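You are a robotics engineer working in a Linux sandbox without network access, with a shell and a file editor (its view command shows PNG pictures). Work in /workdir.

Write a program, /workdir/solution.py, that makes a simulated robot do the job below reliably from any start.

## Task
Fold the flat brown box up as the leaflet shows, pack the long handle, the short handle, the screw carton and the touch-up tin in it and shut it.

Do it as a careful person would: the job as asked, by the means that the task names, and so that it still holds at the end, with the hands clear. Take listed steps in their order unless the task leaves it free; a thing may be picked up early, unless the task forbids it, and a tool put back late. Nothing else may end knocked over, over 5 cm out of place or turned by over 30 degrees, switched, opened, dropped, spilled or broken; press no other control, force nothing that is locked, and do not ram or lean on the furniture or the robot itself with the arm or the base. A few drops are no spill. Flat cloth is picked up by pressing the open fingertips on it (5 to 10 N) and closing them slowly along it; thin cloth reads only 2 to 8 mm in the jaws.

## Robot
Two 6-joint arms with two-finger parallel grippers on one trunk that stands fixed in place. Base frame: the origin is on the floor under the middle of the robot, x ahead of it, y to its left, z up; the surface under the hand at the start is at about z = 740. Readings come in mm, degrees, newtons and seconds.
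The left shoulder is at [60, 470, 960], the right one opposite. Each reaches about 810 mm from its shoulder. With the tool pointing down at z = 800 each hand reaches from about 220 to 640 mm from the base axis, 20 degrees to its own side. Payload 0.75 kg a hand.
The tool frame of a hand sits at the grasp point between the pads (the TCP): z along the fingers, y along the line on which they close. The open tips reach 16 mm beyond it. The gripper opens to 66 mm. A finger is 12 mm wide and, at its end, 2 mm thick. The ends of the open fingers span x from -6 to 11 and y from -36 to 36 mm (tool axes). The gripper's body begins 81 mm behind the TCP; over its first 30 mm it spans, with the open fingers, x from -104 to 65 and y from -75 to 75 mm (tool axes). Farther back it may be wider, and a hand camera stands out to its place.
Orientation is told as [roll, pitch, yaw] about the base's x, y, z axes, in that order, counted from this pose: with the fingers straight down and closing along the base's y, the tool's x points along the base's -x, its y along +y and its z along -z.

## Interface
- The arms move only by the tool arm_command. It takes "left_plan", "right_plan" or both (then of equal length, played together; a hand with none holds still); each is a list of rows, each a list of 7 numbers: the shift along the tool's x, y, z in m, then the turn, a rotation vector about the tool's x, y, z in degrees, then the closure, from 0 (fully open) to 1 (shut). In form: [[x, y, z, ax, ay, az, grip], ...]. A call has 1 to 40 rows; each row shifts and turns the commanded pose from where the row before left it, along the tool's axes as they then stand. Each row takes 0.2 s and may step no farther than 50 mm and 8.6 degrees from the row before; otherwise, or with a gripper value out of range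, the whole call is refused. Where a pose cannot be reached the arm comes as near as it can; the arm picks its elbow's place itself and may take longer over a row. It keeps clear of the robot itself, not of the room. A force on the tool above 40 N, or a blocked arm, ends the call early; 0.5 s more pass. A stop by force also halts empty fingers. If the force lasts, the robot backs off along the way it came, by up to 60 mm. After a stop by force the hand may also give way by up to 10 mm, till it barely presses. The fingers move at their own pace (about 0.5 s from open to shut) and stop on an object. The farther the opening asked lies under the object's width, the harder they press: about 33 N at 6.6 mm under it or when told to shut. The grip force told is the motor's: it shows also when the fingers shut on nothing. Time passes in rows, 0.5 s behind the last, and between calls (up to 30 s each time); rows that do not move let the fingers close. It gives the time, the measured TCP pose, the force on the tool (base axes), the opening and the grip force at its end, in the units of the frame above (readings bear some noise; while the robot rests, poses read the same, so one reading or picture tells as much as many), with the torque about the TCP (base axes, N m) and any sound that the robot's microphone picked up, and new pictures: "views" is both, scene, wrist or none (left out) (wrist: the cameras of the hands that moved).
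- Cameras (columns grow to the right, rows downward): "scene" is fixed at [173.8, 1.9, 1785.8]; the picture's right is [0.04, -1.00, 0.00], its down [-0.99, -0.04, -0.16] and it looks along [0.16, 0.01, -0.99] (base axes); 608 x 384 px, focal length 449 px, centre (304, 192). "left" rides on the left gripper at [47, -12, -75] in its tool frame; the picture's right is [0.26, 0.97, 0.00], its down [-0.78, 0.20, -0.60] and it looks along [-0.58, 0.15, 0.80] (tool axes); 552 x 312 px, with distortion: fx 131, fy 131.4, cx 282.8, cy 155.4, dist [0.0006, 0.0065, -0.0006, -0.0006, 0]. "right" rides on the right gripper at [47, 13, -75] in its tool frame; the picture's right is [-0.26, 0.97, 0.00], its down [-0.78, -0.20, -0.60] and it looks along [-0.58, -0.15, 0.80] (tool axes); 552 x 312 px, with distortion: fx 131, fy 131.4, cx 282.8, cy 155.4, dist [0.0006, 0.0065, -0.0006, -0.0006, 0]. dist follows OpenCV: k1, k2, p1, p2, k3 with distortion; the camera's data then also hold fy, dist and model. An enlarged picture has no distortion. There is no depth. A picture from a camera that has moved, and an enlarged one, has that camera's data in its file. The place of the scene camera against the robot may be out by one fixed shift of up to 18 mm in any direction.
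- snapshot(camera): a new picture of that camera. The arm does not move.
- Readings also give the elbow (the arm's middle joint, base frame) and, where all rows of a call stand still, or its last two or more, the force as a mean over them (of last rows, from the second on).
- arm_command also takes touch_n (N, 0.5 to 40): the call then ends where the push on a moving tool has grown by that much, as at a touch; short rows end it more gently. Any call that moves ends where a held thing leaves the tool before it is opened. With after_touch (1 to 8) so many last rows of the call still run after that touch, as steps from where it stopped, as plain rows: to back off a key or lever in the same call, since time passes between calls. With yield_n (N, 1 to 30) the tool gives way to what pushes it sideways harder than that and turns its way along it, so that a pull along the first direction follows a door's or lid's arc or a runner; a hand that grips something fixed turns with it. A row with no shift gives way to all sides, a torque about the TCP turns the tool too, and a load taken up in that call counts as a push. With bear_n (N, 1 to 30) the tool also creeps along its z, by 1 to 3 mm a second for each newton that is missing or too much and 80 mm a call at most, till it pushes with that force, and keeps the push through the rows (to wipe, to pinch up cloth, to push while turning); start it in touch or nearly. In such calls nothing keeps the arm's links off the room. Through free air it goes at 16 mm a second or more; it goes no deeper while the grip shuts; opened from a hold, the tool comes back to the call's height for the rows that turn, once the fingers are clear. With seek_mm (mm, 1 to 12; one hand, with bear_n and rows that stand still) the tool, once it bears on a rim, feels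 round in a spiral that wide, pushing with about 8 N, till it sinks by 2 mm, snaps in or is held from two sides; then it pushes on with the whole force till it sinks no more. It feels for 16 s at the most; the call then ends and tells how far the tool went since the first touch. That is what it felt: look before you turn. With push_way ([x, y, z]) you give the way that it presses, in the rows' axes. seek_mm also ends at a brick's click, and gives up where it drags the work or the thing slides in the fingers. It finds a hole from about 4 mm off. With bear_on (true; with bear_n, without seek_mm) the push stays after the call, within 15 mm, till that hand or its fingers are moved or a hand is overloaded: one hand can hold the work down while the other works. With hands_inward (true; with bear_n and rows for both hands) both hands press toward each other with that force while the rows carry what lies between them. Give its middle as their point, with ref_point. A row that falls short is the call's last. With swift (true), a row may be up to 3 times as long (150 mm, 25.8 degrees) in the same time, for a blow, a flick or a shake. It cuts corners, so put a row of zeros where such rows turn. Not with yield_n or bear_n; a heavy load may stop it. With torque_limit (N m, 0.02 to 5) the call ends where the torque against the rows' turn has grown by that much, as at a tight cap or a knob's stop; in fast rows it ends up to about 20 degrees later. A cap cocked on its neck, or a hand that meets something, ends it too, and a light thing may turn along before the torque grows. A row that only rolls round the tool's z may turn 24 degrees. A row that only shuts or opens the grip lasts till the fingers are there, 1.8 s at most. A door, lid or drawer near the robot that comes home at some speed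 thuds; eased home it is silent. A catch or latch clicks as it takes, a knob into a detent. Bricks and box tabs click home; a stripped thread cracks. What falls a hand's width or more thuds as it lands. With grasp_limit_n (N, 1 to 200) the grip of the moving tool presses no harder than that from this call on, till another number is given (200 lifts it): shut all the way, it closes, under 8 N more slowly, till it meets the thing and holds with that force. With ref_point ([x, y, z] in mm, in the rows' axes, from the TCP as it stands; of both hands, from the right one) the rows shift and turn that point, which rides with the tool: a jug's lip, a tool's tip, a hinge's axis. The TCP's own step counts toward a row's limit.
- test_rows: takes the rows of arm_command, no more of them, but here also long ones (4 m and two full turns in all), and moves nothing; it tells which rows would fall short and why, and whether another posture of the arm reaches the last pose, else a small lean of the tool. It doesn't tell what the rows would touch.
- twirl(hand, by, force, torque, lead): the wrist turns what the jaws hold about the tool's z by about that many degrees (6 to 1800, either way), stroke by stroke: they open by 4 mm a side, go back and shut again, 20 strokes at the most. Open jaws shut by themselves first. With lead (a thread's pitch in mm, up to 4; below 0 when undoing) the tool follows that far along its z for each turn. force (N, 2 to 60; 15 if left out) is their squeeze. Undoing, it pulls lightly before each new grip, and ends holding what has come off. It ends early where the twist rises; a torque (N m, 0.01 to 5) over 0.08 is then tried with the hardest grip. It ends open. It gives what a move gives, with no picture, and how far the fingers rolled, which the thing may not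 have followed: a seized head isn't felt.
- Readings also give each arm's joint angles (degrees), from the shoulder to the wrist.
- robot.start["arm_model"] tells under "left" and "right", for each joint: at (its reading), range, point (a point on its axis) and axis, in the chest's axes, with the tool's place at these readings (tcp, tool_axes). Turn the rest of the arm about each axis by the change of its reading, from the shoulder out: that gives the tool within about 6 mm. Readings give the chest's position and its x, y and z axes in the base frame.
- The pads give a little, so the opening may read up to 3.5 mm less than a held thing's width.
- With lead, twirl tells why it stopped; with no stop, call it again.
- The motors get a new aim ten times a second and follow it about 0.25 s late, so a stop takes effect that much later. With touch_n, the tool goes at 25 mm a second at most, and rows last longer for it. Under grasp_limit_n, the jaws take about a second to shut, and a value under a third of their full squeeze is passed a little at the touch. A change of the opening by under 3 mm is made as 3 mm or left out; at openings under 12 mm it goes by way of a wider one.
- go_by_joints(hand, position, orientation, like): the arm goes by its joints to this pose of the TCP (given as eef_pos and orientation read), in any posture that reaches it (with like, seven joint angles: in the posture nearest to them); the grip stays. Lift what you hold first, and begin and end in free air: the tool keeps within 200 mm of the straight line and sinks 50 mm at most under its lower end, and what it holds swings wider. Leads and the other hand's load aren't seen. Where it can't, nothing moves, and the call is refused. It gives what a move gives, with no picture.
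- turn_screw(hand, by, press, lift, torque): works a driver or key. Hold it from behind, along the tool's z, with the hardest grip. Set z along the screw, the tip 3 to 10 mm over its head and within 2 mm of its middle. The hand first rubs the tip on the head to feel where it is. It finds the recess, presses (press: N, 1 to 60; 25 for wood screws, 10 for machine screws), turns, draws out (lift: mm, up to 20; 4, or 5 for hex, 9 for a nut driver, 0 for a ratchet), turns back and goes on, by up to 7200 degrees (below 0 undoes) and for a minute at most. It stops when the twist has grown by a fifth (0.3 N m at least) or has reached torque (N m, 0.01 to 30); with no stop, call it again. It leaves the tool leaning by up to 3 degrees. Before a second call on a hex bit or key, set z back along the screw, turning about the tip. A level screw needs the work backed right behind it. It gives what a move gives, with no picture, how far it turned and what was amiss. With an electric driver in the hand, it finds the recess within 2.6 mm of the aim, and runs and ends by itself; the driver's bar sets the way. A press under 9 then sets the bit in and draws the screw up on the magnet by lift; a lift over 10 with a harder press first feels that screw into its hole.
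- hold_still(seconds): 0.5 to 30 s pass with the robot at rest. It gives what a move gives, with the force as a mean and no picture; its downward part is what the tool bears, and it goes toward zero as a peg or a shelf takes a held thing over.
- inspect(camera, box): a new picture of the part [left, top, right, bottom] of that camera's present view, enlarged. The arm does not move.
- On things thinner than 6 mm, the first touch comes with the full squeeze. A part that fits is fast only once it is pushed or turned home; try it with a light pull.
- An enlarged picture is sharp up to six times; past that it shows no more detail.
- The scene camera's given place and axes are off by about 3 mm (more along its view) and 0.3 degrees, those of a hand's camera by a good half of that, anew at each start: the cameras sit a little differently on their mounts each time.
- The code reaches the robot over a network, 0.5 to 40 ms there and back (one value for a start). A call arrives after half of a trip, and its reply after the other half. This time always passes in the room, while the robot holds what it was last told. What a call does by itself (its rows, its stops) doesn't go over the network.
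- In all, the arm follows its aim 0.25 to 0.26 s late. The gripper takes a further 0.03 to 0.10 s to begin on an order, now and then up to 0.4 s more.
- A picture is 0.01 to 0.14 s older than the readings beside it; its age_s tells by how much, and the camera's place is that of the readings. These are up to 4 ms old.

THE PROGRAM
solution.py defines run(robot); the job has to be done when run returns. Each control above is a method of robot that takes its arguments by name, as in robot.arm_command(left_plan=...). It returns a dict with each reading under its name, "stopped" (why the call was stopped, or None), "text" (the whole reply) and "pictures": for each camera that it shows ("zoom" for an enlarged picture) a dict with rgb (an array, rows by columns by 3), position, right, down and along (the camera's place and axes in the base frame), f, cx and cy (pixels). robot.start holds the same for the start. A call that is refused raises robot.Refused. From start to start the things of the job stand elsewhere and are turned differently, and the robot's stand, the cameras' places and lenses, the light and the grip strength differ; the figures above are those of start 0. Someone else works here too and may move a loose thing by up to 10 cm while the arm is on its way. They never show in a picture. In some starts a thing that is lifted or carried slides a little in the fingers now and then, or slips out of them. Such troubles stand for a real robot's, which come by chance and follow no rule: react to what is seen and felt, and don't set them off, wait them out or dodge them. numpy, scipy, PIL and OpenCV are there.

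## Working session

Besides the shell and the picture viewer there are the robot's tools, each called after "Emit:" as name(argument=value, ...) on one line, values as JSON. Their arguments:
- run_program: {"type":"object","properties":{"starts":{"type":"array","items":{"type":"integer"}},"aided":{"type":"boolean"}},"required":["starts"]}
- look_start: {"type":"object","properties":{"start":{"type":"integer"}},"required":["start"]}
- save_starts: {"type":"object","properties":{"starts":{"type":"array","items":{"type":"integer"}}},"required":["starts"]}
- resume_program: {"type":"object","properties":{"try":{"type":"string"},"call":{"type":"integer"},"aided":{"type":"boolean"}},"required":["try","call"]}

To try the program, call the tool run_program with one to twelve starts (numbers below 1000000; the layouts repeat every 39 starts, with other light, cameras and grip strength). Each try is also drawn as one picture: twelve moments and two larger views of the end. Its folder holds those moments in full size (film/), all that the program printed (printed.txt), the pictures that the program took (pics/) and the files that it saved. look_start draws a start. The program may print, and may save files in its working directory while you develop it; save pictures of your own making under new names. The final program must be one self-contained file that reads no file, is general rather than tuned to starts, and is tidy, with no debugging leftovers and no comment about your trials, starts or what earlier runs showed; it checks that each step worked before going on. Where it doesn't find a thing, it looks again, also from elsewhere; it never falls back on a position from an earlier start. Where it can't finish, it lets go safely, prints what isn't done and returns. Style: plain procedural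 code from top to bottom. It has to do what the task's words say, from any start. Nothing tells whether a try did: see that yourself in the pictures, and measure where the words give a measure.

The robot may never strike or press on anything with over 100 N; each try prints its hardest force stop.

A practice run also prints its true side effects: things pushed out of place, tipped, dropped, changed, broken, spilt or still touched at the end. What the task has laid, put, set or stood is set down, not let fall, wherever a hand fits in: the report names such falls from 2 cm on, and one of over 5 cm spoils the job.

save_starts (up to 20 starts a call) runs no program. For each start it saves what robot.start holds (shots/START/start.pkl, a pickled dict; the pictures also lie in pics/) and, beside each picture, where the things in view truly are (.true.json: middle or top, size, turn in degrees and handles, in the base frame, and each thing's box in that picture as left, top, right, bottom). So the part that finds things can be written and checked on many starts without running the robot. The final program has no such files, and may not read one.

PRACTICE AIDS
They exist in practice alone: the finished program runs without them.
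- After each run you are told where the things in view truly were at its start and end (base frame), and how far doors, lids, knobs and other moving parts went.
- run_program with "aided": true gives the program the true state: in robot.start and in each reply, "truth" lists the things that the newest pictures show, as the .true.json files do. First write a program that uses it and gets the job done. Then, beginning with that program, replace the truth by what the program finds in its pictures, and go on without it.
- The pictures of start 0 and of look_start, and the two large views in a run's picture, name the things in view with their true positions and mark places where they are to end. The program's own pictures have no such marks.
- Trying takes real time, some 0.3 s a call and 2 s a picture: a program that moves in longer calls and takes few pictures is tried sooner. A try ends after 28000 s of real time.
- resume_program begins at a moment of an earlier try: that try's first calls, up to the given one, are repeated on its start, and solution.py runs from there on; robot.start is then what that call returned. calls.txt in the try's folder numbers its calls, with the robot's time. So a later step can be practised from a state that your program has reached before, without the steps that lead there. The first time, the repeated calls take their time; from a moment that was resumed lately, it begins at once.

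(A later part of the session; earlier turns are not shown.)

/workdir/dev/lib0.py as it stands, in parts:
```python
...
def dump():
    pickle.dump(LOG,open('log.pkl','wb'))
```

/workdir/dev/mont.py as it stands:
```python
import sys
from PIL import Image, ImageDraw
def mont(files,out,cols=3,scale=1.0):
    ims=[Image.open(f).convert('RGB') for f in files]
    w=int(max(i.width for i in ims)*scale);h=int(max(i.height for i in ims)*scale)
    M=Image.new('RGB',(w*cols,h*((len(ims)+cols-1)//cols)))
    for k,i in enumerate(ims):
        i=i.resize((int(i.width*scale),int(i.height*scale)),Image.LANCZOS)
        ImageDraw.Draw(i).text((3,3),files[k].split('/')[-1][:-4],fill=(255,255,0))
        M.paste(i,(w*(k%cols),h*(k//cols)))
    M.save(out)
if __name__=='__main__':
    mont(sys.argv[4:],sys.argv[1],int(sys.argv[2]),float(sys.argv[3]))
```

Emit:
run_program(starts=[19,1], aided=true)

```text
start 19: the program ran to its end; ended at 178 s after 105 calls; force stops 0; side effects: none; picture: runs/005_start19/film.png
truly, at the start (base frame, mm): flat brown box middle [360.0, 66.0, 741.0], turned -2.0 degrees; long handle middle [601.0, -190.0, 748.0], turned -168.0 degrees; flat brown box inside top [360.0, 68.0, 743.0], turned -2.0 degrees; short handle middle [395.0, -193.0, 748.0], turned -166.0 degrees; screw carton middle [295.0, -248.0, 750.0], turned -154.0 degrees; touch-up tin middle [477.0, -105.0, 751.0], turned 5.0 degrees; flat brown box front wall middle [356.0, -49.0, 741.0], turned to -0.0 degrees (shut 90.0, open 0.0); flat brown box wall top middle [355.0, -77.0, 741.0], turned to -0.0 degrees (shut 90.0, open 0.0); flat brown box left side middle [234.0, 71.0, 741.0], turned to 0.0 degrees (shut 90.0, open 0.0); flat brown box right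 side middle [485.0, 62.0, 741.0], turned to 0.0 degrees (shut 90.0, open 0.0); flat brown box back wall middle [364.0, 182.0, 741.0], turned to -0.0 degrees (shut 90.0, open 0.0); flat brown box inner wall middle [354.0, -104.0, 741.0], turned to 0.0 degrees (shut 90.0, open 0.0); flat brown box left front ear middle [230.0, -47.0, 741.0], turned to -0.0 degrees (shut 90.0, open 0.0); flat brown box right front ear middle [481.0, -55.0, 741.0], turned to -0.0 degrees (shut 90.0, open 0.0); flat brown box left back ear middle [238.0, 186.0, 741.0], turned to 0.0 degrees (shut 90.0, open 0.0); flat brown box right back ear middle [489.0, 177.0, 741.0], turned to 0.0 degrees (shut 90.0, open 0.0)
truly, at the end (base frame, mm): flat brown box middle [360.0, 66.0, 741.0], turned -2.0 degrees; long handle middle [601.0, -190.0, 748.0], turned -168.0 degrees; flat brown box inside top [360.0, 68.0, 743.0], turned -2.0 degrees; short handle middle [395.0, -193.0, 748.0], turned -166.0 degrees; screw carton middle [295.0, -248.0, 750.0], turned -154.0 degrees; touch-up tin middle [477.0, -105.0, 751.0], turned 5.0 degrees; flat brown box left lid wing middle [252.0, 300.0, 741.0], turned to 0.0 degrees (shut 90.0, open 0.0); packed carton middle [815.0, -352.0, 890.0], turned -95.0 degrees; flat brown box lid flap middle [371.0, 398.0, 741.0], turned to 0.0 degrees (shut 90.0, open 0.0); packed carton middle [815.0, -360.0, 790.0], turned -86.0 degrees; flat brown box lid middle [367.0, 293.0, 741.0], turned to 0.0 degrees (shut 90.0, open 0.0); flat brown box left back ear middle [238.0, 186.0, 741.0], turned to 0.0 degrees (shut 90.0, open 0.0); flat brown box right front ear middle [481.0, -55.0, 741.0], turned to -0.0 degrees (shut 90.0, open 0.0); flat brown box inner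 wall middle [354.0, -104.0, 741.0], turned to 0.0 degrees (shut 90.0, open 0.0); flat brown box back wall middle [364.0, 182.0, 741.0], turned to -0.0 degrees (shut 90.0, open 0.0); flat brown box right lid wing middle [483.0, 292.0, 741.0], turned to 0.0 degrees (shut 90.0, open 0.0)
truly, parts that move: flat brown box front wall turns from 90 (shut) to 0 (open) degrees: -0 at the start, -0 to -0 on the way, -0 at the end; flat brown box wall top turns from 90 (shut) to 0 (open) degrees: -0 at the start, -0 to -0 on the way, -0 at the end; flat brown box left side turns from 90 (shut) to 0 (open) degrees: 0 at the start, 0 to 0 on the way, 0 at the end; flat brown box right side turns from 90 (shut) to 0 (open) degrees: 0 at the start, 0 to 0 on the way, 0 at the end; flat brown box back wall turns from 90 (shut) to 0 (open) degrees: -0 at the start, -0 to -0 on the way, -0 at the end; flat brown box inner wall turns from 90 (shut) to 0 (open) degrees: 0 at the start, 0 to 0 on the way, 0 at the end; flat brown box left front ear turns from 90 (shut) to 0 (open) degrees: -0 at the start, -0 to -0 on the way, -0 at the end; flat brown box right front ear turns from 90 (shut) to 0 (open) degrees: -0 at the start, -0 to -0 on the way, -0 at the end
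9 stop None
cal        right t=146.4 cmd [306.4 -75.5 823.4] err [28.1 -6.7  1.7] rot [20.7  5.4 32.7] F [-6.0, -8.0, 0.6] gap 65.9 stop None
cal        right t=148.6 cmd [433.6  11.5 857. ] err [-33.3  36.3  22.5] rot [19.5  5.7 32.6] F [3.2, 3.5, 1.0] gap 65.9 stop None
cal        right t=151.2 cmd [431.4 -96.8 818.3] err [ 15.8  66.2 -22. ] rot [19.2  7.  32.3] F [9.3, 9.6, -2.3] gap 65.9 stop None
cal        right t=153.3 cmd [336.5 -63.  830.2] err [ 16.1   5.4 -12.9] rot [19.1  6.5 33. ] F [8.7, 8.6, -4.0] gap 65.9 stop None
up         right t=154.1 cmd [336.5 -63.  850.2] err [ 18.    0.5 -14.7] rot [19.5  6.9 32.7] F [6.8, 6.1, -3.8] gap 65.9 stop None
cal        right t=154.8 cmd [336.5 -63.  830.2] err [19.4  5.4  5.3] rot [20.   5.5 32.7] F [2.6, 0.5, 1.7] gap 65.9 stop None
up         right t=155.7 cmd [336.5 -48.  830.2] err [8.9 1.4 6. ] rot [20.   5.7 32.7] F [-3.1, -2.6, 0.9] gap 65.9 stop None
cal        right t=156.7 cmd [336.5 -63.  830.2] err [16.1  9.1  4.1] rot [20.1  5.5 32.5] F [2.1, 2.8, 1.5] gap 65.9 stop None
cal        right t=159.6 cmd [384.9 -95.2 840.1] err [ 24.9  38.2 -18.2] rot [19.6  6.7 32.1] F [7.5, 7.6, -2.0] gap 65.9 stop None
cal        right t=162.6 cmd [321.9 -46.  811.4] err [ 7.7 -1.1 -2.8] rot [19.3  6.5 32.4] F [4.6, 6.2, -3.1] gap 65.9 stop None
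cal        right t=164.4 cmd [364.9  23.8 832.2] err [-33.1   4.3  25.7] rot [19.3  6.  32.9] F [4.8, 5.4, -2.2] gap 65.9 stop None
cal        right t=166.5 cmd [313.   34.8 862.7] err [-22.6 -38.6  28.5] rot [19.5  6.3 31.6] F [-2.3, -5.7, -2.2] gap 65.9 stop None
cal        right t=169.3 cmd [318.5 -45.9 833.7] err [10.2 -7.6 10.8] rot [19.8  5.3 32.4] F [-7.1, -4.7, 3.3] gap 65.9 stop None
up         right t=170.0 cmd [318.5 -45.9 853.7] err [ 11.  -14.2  -7.4] rot [19.4  7.2 32.2] F [-1.6, 0.1, -4.1] gap 65.9 stop None
cal        right t=170.8 cmd [318.5 -45.9 833.7] err [12.6 -9.4 12.5] rot [20.   5.7 32.5] F [-3.9, -4.5, 2.9] gap 65.9 stop None
up         right t=171.7 cmd [318.5 -30.9 833.7] err [  4.6 -12.8  15.6] rot [20.1  5.5 32.8] F [-5.5, -6.5, 1.3] gap 65.9 stop None
cal        right t=172.6 cmd [318.5 -45.9 833.7] err [12.8 -4.  14.7] rot [20.4  4.9 32.5] F [1.3, 1.5, 2.8] gap 65.9 stop None
away       right t=174.0 cmd [318.5 -45.9 950. ] err [ 30. -42. -14.] rot [19.6  7.2 32.3] F [-0.1, 0.9, -4.8] gap 65.9 stop None
away       right t=177.9 cmd [ 330. -400. 1000.] err [ 218.3   28.1 -125.1] rot [20.8  5.7 32.9] F [-10.7, 0.1, -0.7] gap 65.9 stop None

start 1: the program ran to its end; ended at 179 s after 105 calls; force stops 0; side effects: none; picture: runs/005_start1/film.png
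truly, at the start (base frame, mm): flat brown box middle [360.0, 67.0, 741.0], turned 13.0 degrees; long handle middle [377.0, -172.0, 748.0], turned -3.0 degrees; flat brown box inside top [359.0, 69.0, 743.0], turned 13.0 degrees; short handle middle [263.0, -312.0, 748.0], turned -173.0 degrees; screw carton middle [566.0, -366.0, 750.0], turned 166.0 degrees; touch-up tin middle [467.0, -242.0, 751.0], turned -77.0 degrees; flat brown box back wall middle [333.0, 180.0, 741.0], turned to -0.0 degrees (shut 90.0, open 0.0); flat brown box left side middle [237.0, 38.0, 741.0], turned to 0.0 degrees (shut 90.0, open 0.0); flat brown box front wall middle [386.0, -46.0, 741.0], turned to -0.0 degrees (shut 90.0, open 0.0); flat brown box right side middle [482.0, 96.0, 741.0], turned to 0.0 degrees (shut 90.0, open 0.0); flat brown box wall top middle [393.0, -72.0, 741.0], turned to -0.0 degrees (shut 90.0, open 0.0); flat brown box left back ear middle [211.0, 150.0, 741.0], turned to 0.0 degrees (shut 90.0, open 0.0); flat brown box left front ear middle [264.0, -76.0, 741.0], turned to -0.0 degrees (shut 90.0, open 0.0); flat brown box inner wall middle [399.0, -98.0, 741.0], turned to 0.0 degrees (shut 90.0, open 0.0); flat brown box right back ear middle [455.0, 208.0, 741.0], turned to 0.0 degrees (shut 90.0, open 0.0); flat brown box right front ear middle [509.0, -18.0, 741.0], turned to -0.0 degrees (shut 90.0, open 0.0)
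truly, at the end (base frame, mm): flat brown box middle [360.0, 67.0, 741.0], turned 13.0 degrees; long handle middle [377.0, -172.0, 748.0], turned -3.0 degrees; flat brown box inside top [359.0, 69.0, 743.0], turned 13.0 degrees; short handle middle [263.0, -312.0, 748.0], turned -173.0 degrees; screw carton middle [566.0, -366.0, 750.0], turned 166.0 degrees; touch-up tin middle [467.0, -242.0, 751.0], turned -77.0 degrees; packed carton middle [765.0, -402.0, 890.0], turned -95.0 degrees; packed carton middle [765.0, -410.0, 790.0], turned -86.0 degrees; flat brown box lid flap middle [283.0, 390.0, 741.0], turned to 0.0 degrees (shut 90.0, open 0.0); flat brown box lid middle [308.0, 287.0, 741.0], turned to 0.0 degrees (shut 90.0, open 0.0); flat brown box left lid wing middle [194.0, 264.0, 741.0], turned to 0.0 degrees (shut 90.0, open 0.0); flat brown box right lid wing middle [419.0, 317.0, 741.0], turned to 0.0 degrees (shut 90.0, open 0.0); flat brown box inner wall middle [399.0, -98.0, 741.0], turned to 0.0 degrees (shut 90.0, open 0.0); flat brown box back wall middle [333.0, 180.0, 741.0], turned to -0.0 degrees (shut 90.0, open 0.0); flat brown box left back ear middle [211.0, 150.0, 741.0], turned to 0.0 degrees (shut 90.0, open 0.0); flat brown box wall top middle [393.0, -72.0, 741.0], turned to -0.0 degrees (shut 90.0, open 0.0)
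truly, parts that move: flat brown box back wall turns from 90 (shut) to 0 (open) degrees: -0 at the start, -0 to -0 on the way, -0 at the end; flat brown box left side turns from 90 (shut) to 0 (open) degrees: 0 at the start, 0 to 0 on the way, 0 at the end; flat brown box front wall turns from 90 (shut) to 0 (open) degrees: -0 at the start, -0 to -0 on the way, -0 at the end; flat brown box right side turns from 90 (shut) to 0 (open) degrees: 0 at the start, 0 to 0 on the way, 0 at the end; flat brown box wall top turns from 90 (shut) to 0 (open) degrees: -0 at the start, -0 to -0 on the way, -0 at the end; flat brown box left back ear turns from 90 (shut) to 0 (open) degrees: 0 at the start, 0 to 0 on the way, 0 at the end; flat brown box left front ear turns from 90 (shut) to 0 (open) degrees: -0 at the start, -0 to -0 on the way, -0 at the end; flat brown box inner wall turns from 90 (shut) to 0 (open) degrees: 0 at the start, 0 to 0 on the way, 0 at the end
None
cal        right t=147.3 cmd [306.4 -75.5 823.4] err [27.6 -6.2  0.1] rot [20.6  5.7 32.7] F [-6.8, -9.3, 1.0] gap 66.0 stop None
cal        right t=149.3 cmd [433.6  11.5 857. ] err [-32.5  35.5  27.9] rot [19.8  5.7 32.7] F [-7.5, -7.5, -0.7] gap 66.0 stop None
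cal        right t=151.8 cmd [431.4 -96.8 818.3] err [ 15.1  68.7 -20.2] rot [19.9  7.  33. ] F [7.2, 8.2, -0.7] gap 66.0 stop None
cal        right t=154.0 cmd [336.5 -63.  830.2] err [ 15.2   6.9 -14.9] rot [19.1  7.  33.3] F [9.5, 9.0, -4.6] gap 66.0 stop None
up         right t=154.7 cmd [336.5 -63.  850.2] err [ 17.6   1.7 -16.2] rot [19.7  7.4 32.8] F [7.0, 7.4, -4.5] gap 66.0 stop None
cal        right t=155.5 cmd [336.5 -63.  830.2] err [18.   6.7  1.9] rot [20.1  6.1 32.9] F [4.0, 4.0, 1.7] gap 66.0 stop None
up         right t=156.6 cmd [336.5 -48.  830.2] err [7.4 1.1 2.6] rot [19.7  6.5 33.1] F [-4.7, -5.4, 0.7] gap 66.0 stop None
cal        right t=157.6 cmd [336.5 -63.  830.2] err [16.9  8.7  1.5] rot [20.2  6.1 32.6] F [0.4, -0.1, 0.5] gap 66.0 stop None
cal        right t=160.6 cmd [384.9 -95.2 840.1] err [ 24.4  38.1 -19.1] rot [19.8  7.  32.4] F [7.6, 6.9, -0.9] gap 66.0 stop None
cal        right t=163.5 cmd [321.9 -46.  811.4] err [ 7.3 -2.2 -5.1] rot [19.2  7.  32.8] F [4.5, 6.7, -4.3] gap 66.0 stop None
cal        right t=165.3 cmd [364.9  23.8 832.2] err [-33.3   3.2  23.2] rot [19.3  6.7 33.3] F [4.0, 5.1, -1.3] gap 66.0 stop None
cal        right t=167.4 cmd [313.   34.8 862.7] err [-22.6 -39.8  24.2] rot [19.5  6.9 31.9] F [-2.0, -4.8, -1.9] gap 66.0 stop None
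cal        right t=170.2 cmd [318.5 -45.9 833.7] err [ 9.8 -8.  10.5] rot [19.9  5.6 32.6] F [-8.7, -6.2, 2.9] gap 66.0 stop None
up         right t=170.9 cmd [318.5 -45.9 853.7] err [ 10.4 -14.2  -7.9] rot [19.6  7.3 32.5] F [-1.8, -1.0, -4.2] gap 66.0 stop None
cal        right t=171.7 cmd [318.5 -45.9 833.7] err [10.9 -8.3 12.6] rot [20.1  6.  32.8] F [-6.8, -5.9, 2.6] gap 66.0 stop None
up         right t=172.6 cmd [318.5 -30.9 833.7] err [  3.  -12.5  13.7] rot [20.   6.  33.2] F [-3.6, -4.9, 0.5] gap 66.0 stop None
cal        right t=173.6 cmd [318.5 -45.9 833.7] err [12. -4. 13.] rot [20.4  5.1 33.1] F [1.4, 1.5, 1.5] gap 66.0 stop None
away       right t=174.9 cmd [318.5 -45.9 950. ] err [ 31.3 -41.3 -16. ] rot [19.7  7.6 32.7] F [-1.2, -0.3, -4.1] gap 66.0 stop None
away       right t=178.9 cmd [ 330. -400. 1000.] err [ 221.8   30.6 -128.1] rot [21.2  5.7 33.2] F [-13.2, -1.1, -0.4] gap 66.0 stop None
```

```bash
cd /workdir; python3 - <<'E'
import pickle,numpy as np,sys
sys.path.insert(0,'dev')
from lib0 import *
L=pickle.load(open('runs/005_start19/log.pkl','rb'))
keys=set()
for i,(tag,r,c) in enumerate(L[1:],1):
    keys|=set(r)
    e=[np.linalg.norm(np.array(r[h+'_eef_pos'])-c[h][0]) for h in ('left','right')]
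    extra=[l for l in r['text'].split('\n') if not l.startswith(('clock','left_','right_','chest','left joints','right joints'))]
    if extra: print(i,np.round(e),extra, r['left_joint angles'],r['right_joint angles'])
print(keys)
E
```

```text
18 [13.  3.] ['left hand out of reach, approached as far as the arm can: row 10 (row 10: joint 2 at its end (1 is at the shoulder); short by 13.0 mm and 6.0 degrees)'] [50.8, 67.5, 0.0, 14.2, 2.3, 113.8, 11.4] [16.1, -3.5, 0.0, 105.9, 0.0, 78.2, 16.0]
28 [27.  2.] ['left hand out of reach, approached as far as the arm can: row 10 (row 10: joint 2 at its end (1 is at the shoulder); short by 18.0 mm and 4.0 degrees)'] [63.6, 69.1, 0.0, 17.9, -29.2, 98.8, -37.1] [16.1, -3.7, 0.0, 106.0, 0.0, 78.1, 16.0]
79 [82. 27.] ['right hand out of reach, approached as far as the arm can: row 6 (row 6: joint 2 at its end (1 is at the shoulder); short by 3.0 mm and 6.0 degrees)'] [16.0, -29.9, 0.0, 132.2, 1.7, 76.8, 25.3] [55.7, 66.4, 0.0, 17.1, -11.7, 110.5, -14.5]
{'right hand out of reach, approached as far as the arm can', 'right_ft_force', 'right_finger_gap', 'left_grasp_force', 'left_finger_gap', 'pictures', "left joints allow a turn about the tool's z of", 'text', 'left hand out of reach, approached as far as the arm can', 'chest axes', 'left_eef_pos', 'right_elbow', "right joints allow a turn about the tool's z of", 'left_orientation', 'right_grasp_force', 'chest position', 'stopped', 'left_torque', 'left_joint angles', 'truth', 'right_torque', 'right_joint angles', 'clock', 'left_ft_force', 'right_eef_pos', 'left_elbow', 'right_orientation'}
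```

```bash
cd /workdir/runs/005_start19/pics; python3 /workdir/dev/mont.py /tmp/a.png 3 1.1 $(ls *left.png | sed -n '2p;6p;9p;14p;20p;27p') $(ls *right.png | sed -n '2p;6p;9p')
```

```text
(no output)
```

View /tmp/a.png

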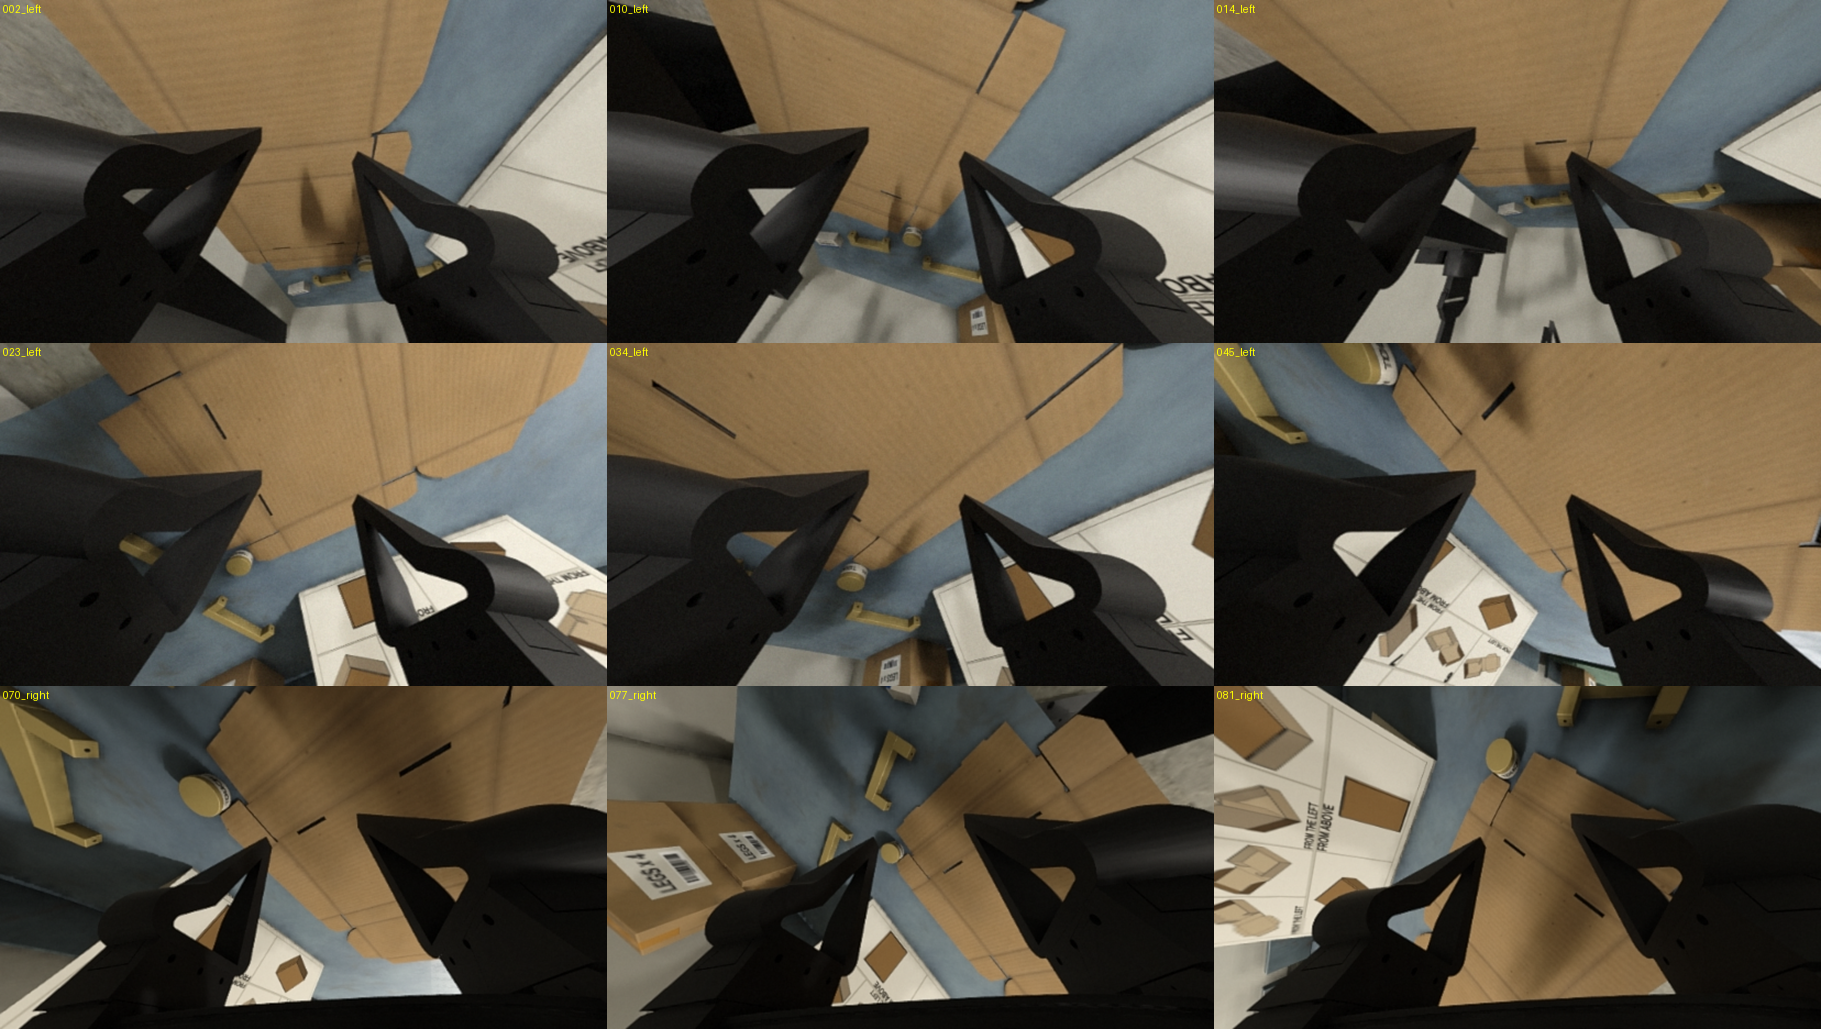

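```bash
cd /workdir; cat > dev/model0.py <<'E'
import numpy as np, cv2
from scipy.spatial.transform import Rotation as Rot
def rv(v): return cv2.Rodrigues(np.radians(np.asarray(v,float)))[0]
def vec(R): return np.degrees(cv2.Rodrigues(np.ascontiguousarray(R))[0].ravel())
def mirror(half): return half+[(-u,v) for u,v in half[::-1]]
PANELS={
 'base':(None,(0,0),(0,0),mirror([(101.5,-91.5),(101.5,91.5)])),
 'front':('base',(0,-91.5),(-1,0),mirror([(102.3,-139.5),(102.3,-97),(101.3,-91.5)])),
 'top':('front',(0,-139.5),(-1,0),mirror([(98.3,-145.8),(98.3,-139.5)])),
 'inner':('top',(0,-145.8),(-1,0),mirror([(95.5,-191.8),(98.3,-145.8)])),
 'back':('base',(0,91.5),(1,0),mirror([(101,91.5),(101,139.5)])),
 'lid':('back',(0,139.5),(1,0),mirror([(97,139.5),(97,311.7)])),
 'flap':('lid',(0,311.7),(1,0),mirror([(91.3,311.7),(80.3,350.7)]))}
for s,n in ((-1,'L'),(1,'R')):
    def side(P): return [(s*u,v) for u,v in P][::s]
    PANELS['side'+n]=('base',(s*101.5,0),(0,-s),side([(101.5,-88.5),(148.7,-88.5),(148.7,88.5),(101.5,88.5)]))
    PANELS['fear'+n]=('side'+n,(0,-88.5),(-1,0),side([(104,-147.6),(136.7,-147.6),(146.7,-127.5),(146.7,-88.5),(104,-88.5)]))
    PANELS['bear'+n]=('side'+n,(0,88.5),(1,0),side([(104,88.5),(146.7,88.5),(146.7,123),(136.7,143),(104,143)]))
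    PANELS['wing'+n]=('lid',(s*97,0),(0,-s),side([(97,145.5),(104,147),(113,152.5),(121.5,162),(129.5,175),(136.3,189),(136.3,289),(97,304.5)]))
def poses(ang):
    T={'base':(np.eye(3),np.zeros(3))}
    for n,(par,piv,ax,_) in PANELS.items():
        if par:
            R=rv(np.array([*ax,0.])*ang.get(n,0.)); p=np.array([*piv,1.5])
            Rp,tp=T[par]; T[n]=(Rp@R,Rp@(p-R@p)+tp)
    return T
def inside(poly,q,m=0.):
    a=np.array(poly); e=np.roll(a,-1,0)-a; e/=np.linalg.norm(e,axis=1)[:,None]
    d=q[:,None,:2]-a
    return ((e[:,0]*d[...,1]-e[:,1]*d[...,0])>m).all(1)
def samples(step=4):
    out=[]
    for n,(_,_,_,poly) in PANELS.items():
        a=np.array(poly,float)
        for p,q in zip(a,np.roll(a,-1,0)):
            L=np.linalg.norm(q-p); k=max(1,int(L/step)); t=(q-p)/L
            for i in range(k):
                x=p+(q-p)*(i+.5)/k; o=np.array([t[1],-t[0]])
                if n=='inner' and x[1]<-191 and 35<abs(x[0])<76: continue
                hinge=any(inside(P[3],(x+o*4)[None])[0] for m,P in PANELS.items())
                out.append((n,x,t,hinge))
    return out
def project(pic,c):
    x=c[:,:2]/np.maximum(c[:,2:],1e-3)
    if 'dist' in pic:
        k1,k2,p1,p2,k3=pic['dist']; r2=(x**2).sum(1); g=1+r2*(k1+r2*(k2+r2*k3)); a,b=x.T
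        x=np.stack([a*g+2*p1*a*b+p2*(r2+2*a*a),b*g+p1*(r2+2*b*b)+2*p2*a*b],1)
    return x*[pic['f'],pic.get('fy',pic['f'])]+[pic['cx'],pic['cy']]
def campose(pic):
    R=np.array([pic['right'],pic['down'],pic['along']]).T
    U,_,V=np.linalg.svd(R)
    return U@V,np.array(pic['position'],float)
E
cat > dev/cal1.py <<'E'
import sys,pickle; sys.path.insert(0,'dev')
from model0 import *
from scipy.ndimage import map_coordinates
from scipy.optimize import least_squares
SM=[s for s in samples() if not s[3]]
X=np.array([[*s[1],3.] for s in SM]); TT=np.array([[*s[2],0] for s in SM]); OO=np.stack([TT[:,1],-TT[:,0],TT[:,2]],1)
def feats(pic):
    im=cv2.GaussianBlur(pic['rgb'].astype(np.float32),(0,0),0.7); s=im.sum(2)
    return (im[...,0]-im[...,2])/(s+15),s
SL=[]
for s in (-1,1):
    for u in np.arange(40,72,3): SL.append(([s*u,-84.75,2.2],[1,0,0]))
    for v in np.arange(96,136,4): SL.append(([s*102.5,v,2.5],[0,1,0]))
XS=np.array([a for a,b in SL]);TS=np.array([b for a,b in SL],float)
def fit(pic,R,p,rngs=(24,16,10,6,4,3,3)):
    ch,lum=feats(pic); H,W=ch.shape
    for rg in rngs:
        P=X.copy(); P[((p-X)*OO).sum(1)>0,2]=0.5
        c=(P-p)@R; q=project(pic,c); q2=project(pic,(P+TT-p)@R); t=q2-q; sc=np.linalg.norm(t,axis=1); t/=sc[:,None]+1e-9
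        n=np.stack([t[:,1],-t[:,0]],1); n*=np.sign(((project(pic,(P+OO-p)@R)-q)*n).sum(1))[:,None]
        ok=(c[:,2]>20)&(q>3).all(1)&(q<[W-3,H-3]).all(1)
        P,q,n,sc=P[ok],q[ok],n[ok],sc[ok]
        d=np.arange(-rg-3,rg+3.01,.5); pts=q[:,None]+d[:,None]*n[:,None]-.5
        C=map_coordinates(ch,[pts[...,1],pts[...,0]],order=1,mode='nearest'); Lm=map_coordinates(lum,[pts[...,1],pts[...,0]],order=1,mode='nearest')
        g=C[:,4:-8]-C[:,8:-4]; a=C[:,:-12]; b=C[:,12:]
        g=g*(a>0.12)*(b<0.03)*(Lm[:,12:]>90)
        k=g.argmax(1); i=np.arange(len(k)); good=(g[i,k]>0.05)&(k>0)&(k<g.shape[1]-1)
        kk=np.clip(k,1,g.shape[1]-2); den=g[i,kk-1]-2*g[i,kk]+g[i,kk+1]
        off=d[6:-6][kk]+.25*(g[i,kk-1]-g[i,kk+1])/np.where(abs(den)>1e-6,den,1)
        P,tg,n,sc=P[good],(q+off[:,None]*n)[good],n[good],sc[good]
        if rg<=6:
            c=(XS-p)@R; q=project(pic,c); t=project(pic,(XS+TS-p)@R)-q; s2=np.linalg.norm(t,axis=1); t/=s2[:,None]+1e-9; m=np.stack([t[:,1],-t[:,0]],1)
            ok=(c[:,2]>20)&(q>6).all(1)&(q<[W-6,H-6]).all(1)
            d=np.arange(-8,8.01,.5); pts=q[:,None]+d[:,None]*m[:,None]-.5
            Lm=map_coordinates(lum,[pts[...,1],pts[...,0]],order=1,mode='nearest');C=map_coordinates(ch,[pts[...,1],pts[...,0]],order=1,mode='nearest')
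            bg=np.minimum(Lm[:,0],Lm[:,-1]); w=np.clip(bg[:,None]*.85-Lm,0,None)
            ok&=(C[:,0]>.12)&(C[:,-1]>.12)&(w.max(1)>.15*bg)
            off=(w*d).sum(1)/(w.sum(1)+1e-6)
            P=np.vstack([P,XS[ok]]);tg=np.vstack([tg,(q+off[:,None]*m)[ok]]);n=np.vstack([n,m[ok]]);sc=np.r_[sc,s2[ok]]
        if len(P)<15: return None
        def res(x): return np.r_[((project(pic,(P-p-x[:3])@(rv(x[3:])@R))-tg)*n).sum(1),x[:3]/20,x[3:]/5]
        o=least_squares(res,np.zeros(6),loss='cauchy',f_scale=max(.5,rg/6),max_nfev=15)
        p=p+o.x[:3];R=rv(o.x[3:])@R
    cov=np.linalg.inv(o.jac.T@o.jac)
    r=res(o.x)[:-6]
    return R,p,(abs(r)<1).sum(),np.median(abs(r)),np.sqrt(np.diag(cov)),tg
def boxtruth(L):
    parts={}
    for tag,r,_ in L:
        for t in r.get('truth',[]) or []: parts.setdefault(t['name'],t)
    M={'left side':'sideL','right side':'sideR','front wall':'front','wall top':'top','inner wall':'inner','back wall':'back','lid':'lid','lid flap':'flap'}
    A=[];B=[]
    for k,n in M.items():
        t=parts.get('flat brown box '+k)
        if t: A.append(PANELS[n][1]);B.append(t['pivot'][:2])
    A=np.array(A,float);B=np.array(B);a=A-A.mean(0);b=B-B.mean(0)
    yaw=np.degrees(np.arctan2((a[:,0]*b[:,1]-a[:,1]*b[:,0]).sum(),(a*b).sum())); R=rv([0,0,yaw])
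    return R,np.r_[B.mean(0)-R[:2,:2]@A.mean(0),740.]
if __name__=='__main__':
    L=pickle.load(open(sys.argv[1]+'/log.pkl','rb'))
    Rb,pb=boxtruth(L); print(vec(Rb),pb); out=[];ims=[]
    for i,(tag,r,_) in enumerate(L):
        if tag not in('cal',): continue
        for h in ('left','right'):
            pic=r['pictures'].get(h)
            if pic is None: continue
            Rc,pc=campose(pic)
            f=fit(pic,Rb.T@Rc,Rb.T@(pc-pb))
            if f is None: print(i,'fail'); continue
            R,p=Rb@f[0],Rb@f[1]+pb
            tcp=np.array(r[h+'_eef_pos']); E=R@Rc.T
            dt=p+E@(tcp-pc)-tcp
            print(i,h[0],'dtcp',dt.round(1),'rot',vec(E).round(1),'tool',vec(Rc.T@R).round(1),f[2],round(f[3],2),f[4][:3].max().round(1))
            out.append(dict(i=i,h=h,E=E,dt=dt,n=f[2],med=f[3],sd=f[4],r={k:v for k,v in r.items() if k not in('pictures','truth')},Rc=Rc,pc=pc))
            im=pic['rgb'].copy()
            for q in project(pic,(X-f[1])@f[0])[((X-f[1])@f[0])[:,2]>20]: 
                if abs(q).max()<2000: cv2.circle(im,(int(q[0]),int(q[1])),1,(0,255,0),-1)
            ims.append(im)
    pickle.dump((out,L[0][1]['arm_model']),open(sys.argv[1]+'/cal.pkl','wb'))
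    cv2.imwrite('/tmp/a.png',np.vstack([np.hstack(ims[k*18:k*18+18:6]) for k in range(3)])[...,::-1])
E
python3 dev/cal1.py runs/005_start19 | awk 'NR%2==1'; python3 dev/cal1.py runs/005_start1 > /tmp/o.txt
```

```text
[ 0.          0.         -1.88297044] [359.69360477  66.52369771 740.        ]
4 l dtcp [ 2.4 -0.3 -1.4] rot [ 1.6 -1.2 -0.4] tool [1.7 0.5 0.9] 109 0.1 2.8
7 l dtcp [ 2.  -1.5 -2.4] rot [ 0.6 -1.  -0.8] tool [-0.7 -0.4  1.2] 157 0.09 2.3
9 l dtcp [ 2.4  1.5 -3.4] rot [ 1.1 -1.5 -0.5] tool [-1.6  0.5  0.9] 135 0.11 0.8
11 l dtcp [ 2.5  0.9 -6.5] rot [ 1.4 -1.1 -0.4] tool [1.6 0.1 0.9] 87 0.07 3.5
15 l dtcp [ 1.8  1.6 -6.5] rot [ 1.3 -1.2 -0.4] tool [1.6 0.2 0.9] 87 0.1 3.8
17 l dtcp [ 2.   2.6 -4.8] rot [ 1.7 -1.3 -0.4] tool [-2.   0.7  0.2] 144 0.12 1.3
19 l dtcp [ 5.3 -0.1 -3.2] rot [ 1.3 -1.4 -0.4] tool [0.7 1.2 1.4] 179 0.1 1.0
22 l dtcp [ 2.8  2.4 -2.6] rot [ 1.9 -1.  -0.4] tool [-1.9  1.  -0.1] 136 0.08 1.3
25 l dtcp [ 0.9  1.  -4.9] rot [ 2.1 -1.3  0.2] tool [-2.3  0.7 -0.4] 153 0.12 0.9
27 l dtcp [ 4.  -2.2 -0.2] rot [ 0.8 -1.2 -1. ] tool [-1.1  0.3  1.2] 111 0.05 4.2
29 l dtcp [ 2.3  0.9 -3.6] rot [ 1.5 -1.3 -0.3] tool [-1.8  0.5  0.7] 122 0.1 1.1
33 l dtcp [ 2.9  0.9 -3.7] rot [ 1.4 -1.3 -0.2] tool [-1.7  0.5  0.7] 124 0.1 1.3
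35 l dtcp [ 2.  -1.3 -3.5] rot [ 1.1 -1.2 -0.5] tool [-1.4 -0.8  0.5] 132 0.07 0.9
37 l dtcp [ 13.    3.4 -42.5] rot [  2.6 -11.2   1.8] tool [-6.5  8.2  4.9] 99 0.13 6.5
40 l dtcp [ 0.9 -1.9 -2.6] rot [ 0.6 -1.1 -0.7] tool [-0.9 -0.8  0.8] 149 0.08 2.1
43 l dtcp [ 3.5 -0.4 -3.1] rot [ 1.3 -1.1 -0.6] tool [-1.6 -0.1  0.7] 151 0.13 0.7
45 l dtcp [-0.4  1.5 -4.5] rot [ 1.1 -0.6 -1. ] tool [-0.  -0.1  1.6] 96 0.1 1.9
47 l dtcp [ 2.8 -0.5 -1.1] rot [ 1.4 -2.2 -0.4] tool [0.1 2.4 1.1] 205 0.15 1.4
51 l dtcp [ 3.8  0.2 -1.5] rot [ 1.7 -2.  -0.5] tool [0.5 2.3 1.2] 186 0.11 1.4
56 r dtcp [-1.8  2.1  0.5] rot [-1.8 -3.3  6.9] tool [-0.9  1.2 -7.7] 182 0.09 1.2
59 r dtcp [-1.1  8.   2.8] rot [-2.3 -2.7  7.3] tool [ 0.2  0.3 -8.2] 121 0.14 1.5
61 r dtcp [-1.7  2.2  0.4] rot [-1.4 -3.1  7.2] tool [-1.9  1.7 -7.6] 180 0.09 1.4
63 r dtcp [-2.  11.6  5.6] rot [-3.1 -2.1  7. ] tool [ 0.7  0.7 -7.9] 115 0.09 2.1
67 r dtcp [-1.5 11.1  5.7] rot [-3.2 -2.1  7.1] tool [ 0.6  0.6 -8. ] 117 0.08 2.1
69 r dtcp [-4.1 -2.3 -7.1] rot [-0.5 -4.5  7. ] tool [ 1.4  2.  -8. ] 182 0.11 1.2
71 r dtcp [-0.6  2.1 -0.6] rot [-2.1 -2.9  6.4] tool [ 0.5  1.  -7.3] 241 0.14 1.4
74 r dtcp [-4.8  7.2  3.9] rot [-3.2 -3.4  7.2] tool [-0.9  3.  -8. ] 209 0.1 2.3
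77 r dtcp [-2.1  3.4 -0.3] rot [-1.6 -3.2  7.7] tool [-2.2  3.4 -7.5] 129 0.1 1.7
79 r dtcp [-4.2  4.3  2.1] rot [-2.  -2.5  5.1] tool [-0.9 -1.  -5.8] 178 0.07 2.9
81 r dtcp [ 0.2  1.7 -4.9] rot [-0.9 -4.4  6.3] tool [ 3.1  4.4 -5.5] 138 0.1 1.1
85 r dtcp [ 0.   1.8 -4.8] rot [-1.  -4.3  6.4] tool [ 3.2  4.5 -5.4] 137 0.11 1.0
87 r dtcp [1.6 3.9 1.1] rot [-1.3 -2.5  7.5] tool [ 1.5  1.3 -7.7] 156 0.13 1.1
89 r dtcp [-3.1  3.6  0.7] rot [-2.5 -3.4  7.1] tool [-0.3  2.3 -8. ] 197 0.07 1.0
92 r dtcp [-5.1 -1.7 -7.5] rot [-0.4 -4.2  6.4] tool [ 0.4  0.7 -7.6] 194 0.15 1.7
95 r dtcp [-0.8  1.  -4.4] rot [-1.3 -3.8  6.6] tool [ 3.1  3.4 -6.2] 156 0.13 1.1
97 r dtcp [-12.9   0.2  -6.6] rot [-2.  -5.8  6.5] tool [ 1.3  3.9 -7.9] 171 0.11 1.5
99 r dtcp [-18.8 -11.3 -35.4] rot [ 3.5 -0.4 -4.8] tool [-2.1 -5.2 -1.9] 84 0.41 2.8
103 r dtcp [ -6.8  -1.5 -12.3] rot [-0.  -4.6  5.7] tool [ 2.9  5.3 -4.2] 101 0.28 1.1
```

```bash
cd /workdir; cat > dev/cal2.py <<'E'
import sys,pickle; sys.path.insert(0,'dev')
from model0 import *
from scipy.optimize import least_squares
np.set_printoptions(suppress=True,linewidth=160)
R0=np.diag([-1.,1.,-1.])
def ori(rpy): return Rot.from_euler('xyz',rpy,degrees=True).as_matrix()@R0
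J=[0,1,3,4,5,6]
def fk(am,q,full=False):
    R=np.eye(3);t=np.zeros(3);ax=[];pt=[];fr=[]
    for j,a in zip(J,q):
        w=np.array(am['axis'][j]);w=w/np.linalg.norm(w);p=np.array(am['point'][j])
        ax.append(R@w);pt.append(R@p+t)
        Q=rv(w*(a-am['at'][j])); t=t+R@(p-Q@p);R=R@Q
    U,_,V=np.linalg.svd(np.array(am['tool_axes']).T)
    tcp=R@am['tcp']+t;Rt=R@U@V
    if full: return tcp+[0,0,960],Rt,np.array(ax),np.array(pt)+[0,0,960]
    return tcp+[0,0,960],Rt
def grav(am,q):
    tcp,Rt,ax,pt=fk(am,q,True)
    ms=[(1,.8,.65*pt[2]+.35*pt[1]),(2,.7,.5*(pt[2]+pt[4])),(5,.8,tcp+Rt@[-10,0,-110])]
    return np.array([sum(m*ax[j]@np.cross(c-pt[j],[0,0,-9.81e-3]) for k,m,c in ms if k>=j) for j in range(6)])
if __name__=='__main__':
  for run in sys.argv[1:]:
    out,AM=pickle.load(open(run+'/cal.pkl','rb'))
    for h in('left','right'):
        D=[o for o in out if o['h']==h and o['sd'][:3].max()<2.2 and o['med']<.17 and o['n']>120]
        am=AM[h]
        Q=[np.array(o['r'][h+'_joint angles'])[J] for o in D]
        e=np.array([fk(am,q)[0]-o['r'][h+'_eef_pos'] for q,o in zip(Q,D)]); print(h,len(D),'fk err',abs(e).max(0).round(2))
        G=[grav(am,q) for q in Q]
        def tau(o,q):
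            tcp,Rt,ax,pt=fk(am,q,True); F=np.array(o['r'][h+'_ft_force']);T=np.array(o['r'][h+'_torque'])
            return np.array([a@(np.cross(tcp-p,F)/1000+T) for a,p in zip(ax,pt)])
        TA=[tau(o,q) for o,q in zip(D,Q)]
        for mode in range(4):
            def res(x):
                r=[]
                for q,o,g,ta in zip(Q,D,G,TA):
                    dq=x[:6]+(mode>0)*x[12:18]*g+(mode==2)*x[18:24]*np.tanh(g/.05)+(mode==3)*x[18:24]*ta
                    p0,Ra=fk(am,q);p1,Rb=fk(am,q+dq)
                    E=Rb@Ra.T
                    r+=[*((p1-p0+Rb@x[6:9]+[x[9],x[10],0]+np.cross([0,0,np.radians(x[11])],p0-[360,66,0])-o['dt'])),*(4*(vec(E@o['E'].T)+[0,0,x[11]]))]
                return np.r_[r,x[6:9]/3,x[9:11],x[11]*3,x[12:]*.3]
            s=least_squares(res,np.zeros(24),loss='soft_l1'); r=res(s.x)[:6*len(D)].reshape(-1,6)/[1,1,1,4,4,4]
            print(mode,'off',s.x[:6].round(1),'cam',s.x[6:9].round(1),'box',s.x[9:12].round(1),'c',s.x[12:18].round(2),s.x[18:].round(2),'\n     rms',r.std(0).round(2),'mad',(1.48*np.median(abs(r),0)).round(2))
E
python3 dev/cal2.py runs/005_start19 runs/005_start1
```

```text
left 23 fk err [0.51 0.51 0.54]
0 off [ 0.5  0.6 -0.3 -2.1 -0.1  1.1] cam [ 0.4  0.7 -0.1] box [ 0.4 -0.5 -0. ] c [0. 0. 0. 0. 0. 0.] [0. 0. 0. 0. 0. 0.] 
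     rms [0.81 0.64 0.51 0.09 0.22 0.15] mad [0.66 0.73 0.51 0.13 0.21 0.15]
1 off [ 0.5  0.9 -1.2 -2.1 -0.1  1.2] cam [0.  0.5 0.4] box [ 0.4 -0.5 -0.1] c [-0.   -0.06  0.34 -0.58 -0.31 -1.47] [0. 0. 0. 0. 0. 0.] 
     rms [0.76 0.62 0.41 0.08 0.22 0.13] mad [0.42 0.6  0.36 0.11 0.2  0.12]
2 off [ 0.5  0.9 -1.3 -2.1 -0.1  1.2] cam [0.  0.5 0.5] box [ 0.4 -0.4 -0.1] c [-0.   -0.06  0.33  0.16 -0.37 -0.01] [ 0.   -0.    0.01 -0.08  0.02 -0.25] 
     rms [0.75 0.62 0.4  0.09 0.22 0.12] mad [0.48 0.61 0.38 0.12 0.2  0.11]
3 off [ 0.5  1.  -1.3 -2.1 -0.2  1.2] cam [0.  0.5 0.2] box [ 0.4 -0.4 -0.1] c [ 0.   -0.06  0.36 -0.59 -0.38 -1.9 ] [ 0.05  0.    0.   -0.01 -0.01  0.89] 
     rms [0.74 0.61 0.41 0.08 0.22 0.13] mad [0.41 0.57 0.34 0.11 0.19 0.13]
right 24 fk err [0.67 0.56 0.79]
0 off [ 1.6  0.6 -0.4 -3.7 -0.8 -4.4] cam [ 2.5 -0.2 -3.1] box [-0.2 -0.  -0.2] c [0. 0. 0. 0. 0. 0.] [0. 0. 0. 0. 0. 0.] 
     rms [0.66 0.63 0.55 0.1  0.21 0.14] mad [0.57 0.6  0.42 0.09 0.14 0.13]
1 off [ 1.6  0.9 -0.6 -3.7 -0.8 -4.3] cam [ 2.5 -0.1 -3.1] box [-0.2 -0.1 -0.2] c [ 0.   -0.04  0.06 -0.09  0.4  -2.14] [0. 0. 0. 0. 0. 0.] 
     rms [0.71 0.55 0.57 0.11 0.19 0.13] mad [0.64 0.56 0.44 0.12 0.13 0.13]
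2 off [ 1.6  0.9 -0.7 -3.7 -0.8 -4.3] cam [ 2.5 -0.1 -3.2] box [-0.2 -0.1 -0.2] c [-0.   -0.04  0.09  0.28  0.45 -0.11] [ 0.   -0.01  0.   -0.12 -0.02 -0.19] 
     rms [0.7  0.55 0.58 0.11 0.19 0.13] mad [0.45 0.59 0.46 0.11 0.07 0.16]
3 off [ 1.6  0.9 -0.7 -3.7 -0.8 -4.3] cam [ 2.5 -0.1 -3.1] box [-0.2 -0.1 -0.2] c [-0.   -0.04  0.06 -0.04  0.38 -1.54] [ 0.01 -0.    0.01  0.17 -0.02  1.76] 
     rms [0.7  0.53 0.58 0.11 0.19 0.11] mad [0.52 0.54 0.52 0.12 0.09 0.08]
left 21 fk err [0.58 0.43 0.62]
0 off [-0.3  0.3 -0.3 -0.5  1.  -0.4] cam [ 0.6 -1.5  0.5] box [ 0.7 -0.3 -0.5] c [0. 0. 0. 0. 0. 0.] [0. 0. 0. 0. 0. 0.] 
     rms [0.83 0.96 0.57 0.16 0.19 0.16] mad [0.95 1.26 0.76 0.21 0.2  0.16]
1 off [-0.3  0.7 -1.4 -0.5  1.  -0.4] cam [ 0.3 -1.6  0.8] box [ 0.7 -0.3 -0.5] c [-0.   -0.06  0.38  0.16 -0.49 -1.56] [0. 0. 0. 0. 0. 0.] 
     rms [0.7  0.91 0.6  0.16 0.18 0.15] mad [0.68 1.14 0.74 0.24 0.18 0.17]
2 off [-0.3  0.6 -1.3 -0.5  1.  -0.4] cam [ 0.3 -1.5  0.9] box [ 0.6 -0.2 -0.5] c [-0.   -0.06  0.35  0.16 -0.29  0.01] [-0.    0.   -0.    0.03 -0.03 -0.38] 
     rms [0.69 0.93 0.59 0.15 0.17 0.16] mad [0.67 0.97 0.7  0.22 0.2  0.17]
3 off [-0.3  0.8 -1.5 -0.5  1.  -0.4] cam [ 0.4 -1.6  0.5] box [ 0.6 -0.3 -0.5] c [ 0.   -0.08  0.41  0.18 -0.64 -1.68] [ 0.08 -0.01  0.03 -0.03 -0.06 -0.01] 
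     rms [0.68 0.85 0.65 0.15 0.17 0.16] mad [0.51 1.08 0.61 0.19 0.19 0.15]
right 27 fk err [0.61 0.55 0.54]
0 off [ 1.   0.3 -0.5 -1.8 -0.5  2.4] cam [-2.2  0.4  4.1] box [0. 0. 0.] c [0. 0. 0. 0. 0. 0.] [0. 0. 0. 0. 0. 0.] 
     rms [0.83 0.56 0.59 0.07 0.18 0.14] mad [0.97 0.58 0.47 0.08 0.2  0.12]
1 off [ 1.   1.  -0.9 -1.8 -0.5  2.3] cam [-2.3  0.3  4.2] box [-0.  0. -0.] c [-0.   -0.09  0.16  0.16 -0.29 -1.64] [0. 0. 0. 0. 0. 0.] 
     rms [0.77 0.54 0.48 0.07 0.19 0.14] mad [0.95 0.45 0.36 0.07 0.22 0.1 ]
2 off [ 1.   1.  -0.9 -1.8 -0.5  2.3] cam [-2.3  0.3  4.2] box [ 0.   0.1 -0. ] c [-0.   -0.09  0.14  0.25 -0.55 -0.24] [-0.    0.    0.   -0.03  0.05 -0.14] 
     rms [0.76 0.52 0.48 0.07 0.19 0.14] mad [0.95 0.51 0.41 0.07 0.21 0.08]
3 off [ 1.   1.1 -1.  -1.8 -0.5  2.3] cam [-2.3  0.3  4.2] box [-0.   0.1 -0. ] c [ 0.   -0.1   0.18  0.14 -0.27 -1.46] [ 0.01 -0.03  0.03  0.   -0.03  0.22] 
     rms [0.73 0.52 0.38 0.07 0.19 0.14] mad [0.96 0.46 0.34 0.08 0.19 0.12]
```

```bash
cd /workdir; cat > dev/fr.py <<'E'
import sys,pickle; sys.path.insert(0,'dev')
from cal2 import *
def rx(a): return rv([a,0,0])
def ry(a): return rv([0,a,0])
def rz(a): return rv([0,0,a])
C=ry(-90)@R0
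def ik(h,p,R):
    s=-1 if h=='left' else 1
    w=p-199.7*R[:,2]-[60,-s*470,960]
    a=np.arctan2(w[1],w[0]); r=np.hypot(w[0],w[1]); d=np.hypot(r,w[2]); L1=np.hypot(59.55,300)
    e=np.arctan2(w[2],r); A=np.arccos((L1**2+d*d-300**2)/(2*L1*d)); B=np.arccos((300**2+d*d-L1**2)/(2*300*d))
    q2=np.degrees(np.arctan2(300,59.55)-e-A); pit=np.degrees(B-e)
    M=(rz(np.degrees(a))@ry(pit)).T@R@C.T
    q5=np.degrees(np.arccos(M[0,0])); q4=np.degrees(np.arctan2(M[1,0],-M[2,0])); q6=np.degrees(np.arctan2(M[0,1],M[0,2]))
    return np.array([s*np.degrees(a),q2,pit+90-q2,s*q4,q5,s*q6])
import matplotlib; matplotlib.use('Agg'); import matplotlib.pyplot as plt
fig,ax=plt.subplots(4,6,figsize=(18,10))
for k,run in enumerate(['runs/005_start19','runs/005_start1']):
    L=pickle.load(open(run+'/log.pkl','rb')); AM=L[0][1]['arm_model']
    for m,(h,idx) in enumerate((('left',range(2,18)),('right',range(54,79)))):
        for i in idx:
            tag,r,c=L[i]
            qm=ik(h,np.array(r[h+'_eef_pos']),ori(r[h+'_orientation'])); qr=np.array(r[h+'_joint angles'])[J]
            qc=ik(h,*c[h]); p0,Ra=L[i-1][2][h]; p1,Rb=c[h]
            qp=ik(h,p1+(p0-p1)*.15,rv(vec(Ra@Rb.T)*.15)@Rb)
            if i%8==0: print((qm-qr).round(2))
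            g=grav(AM[h],qr)
            for j in range(6): ax[2*k+m,j].scatter(g[j] if j else qm[j],qm[j]-qc[j],c=[np.clip(qc[j]-qp[j],-1,1)],vmin=-1,vmax=1,cmap='coolwarm',edgecolors='k'); ax[2*k+m,j].grid(True)
plt.tight_layout();plt.savefig('/tmp/a.png',dpi=80)
E
python3 dev/fr.py
```

```text
Traceback (most recent call last):
  File "/workdir/dev/fr.py", line 16, in <module>
    import matplotlib; matplotlib.use('Agg'); import matplotlib.pyplot as plt
    ^^^^^^^^^^^^^^^^^
ModuleNotFoundError: No module named 'matplotlib'
```

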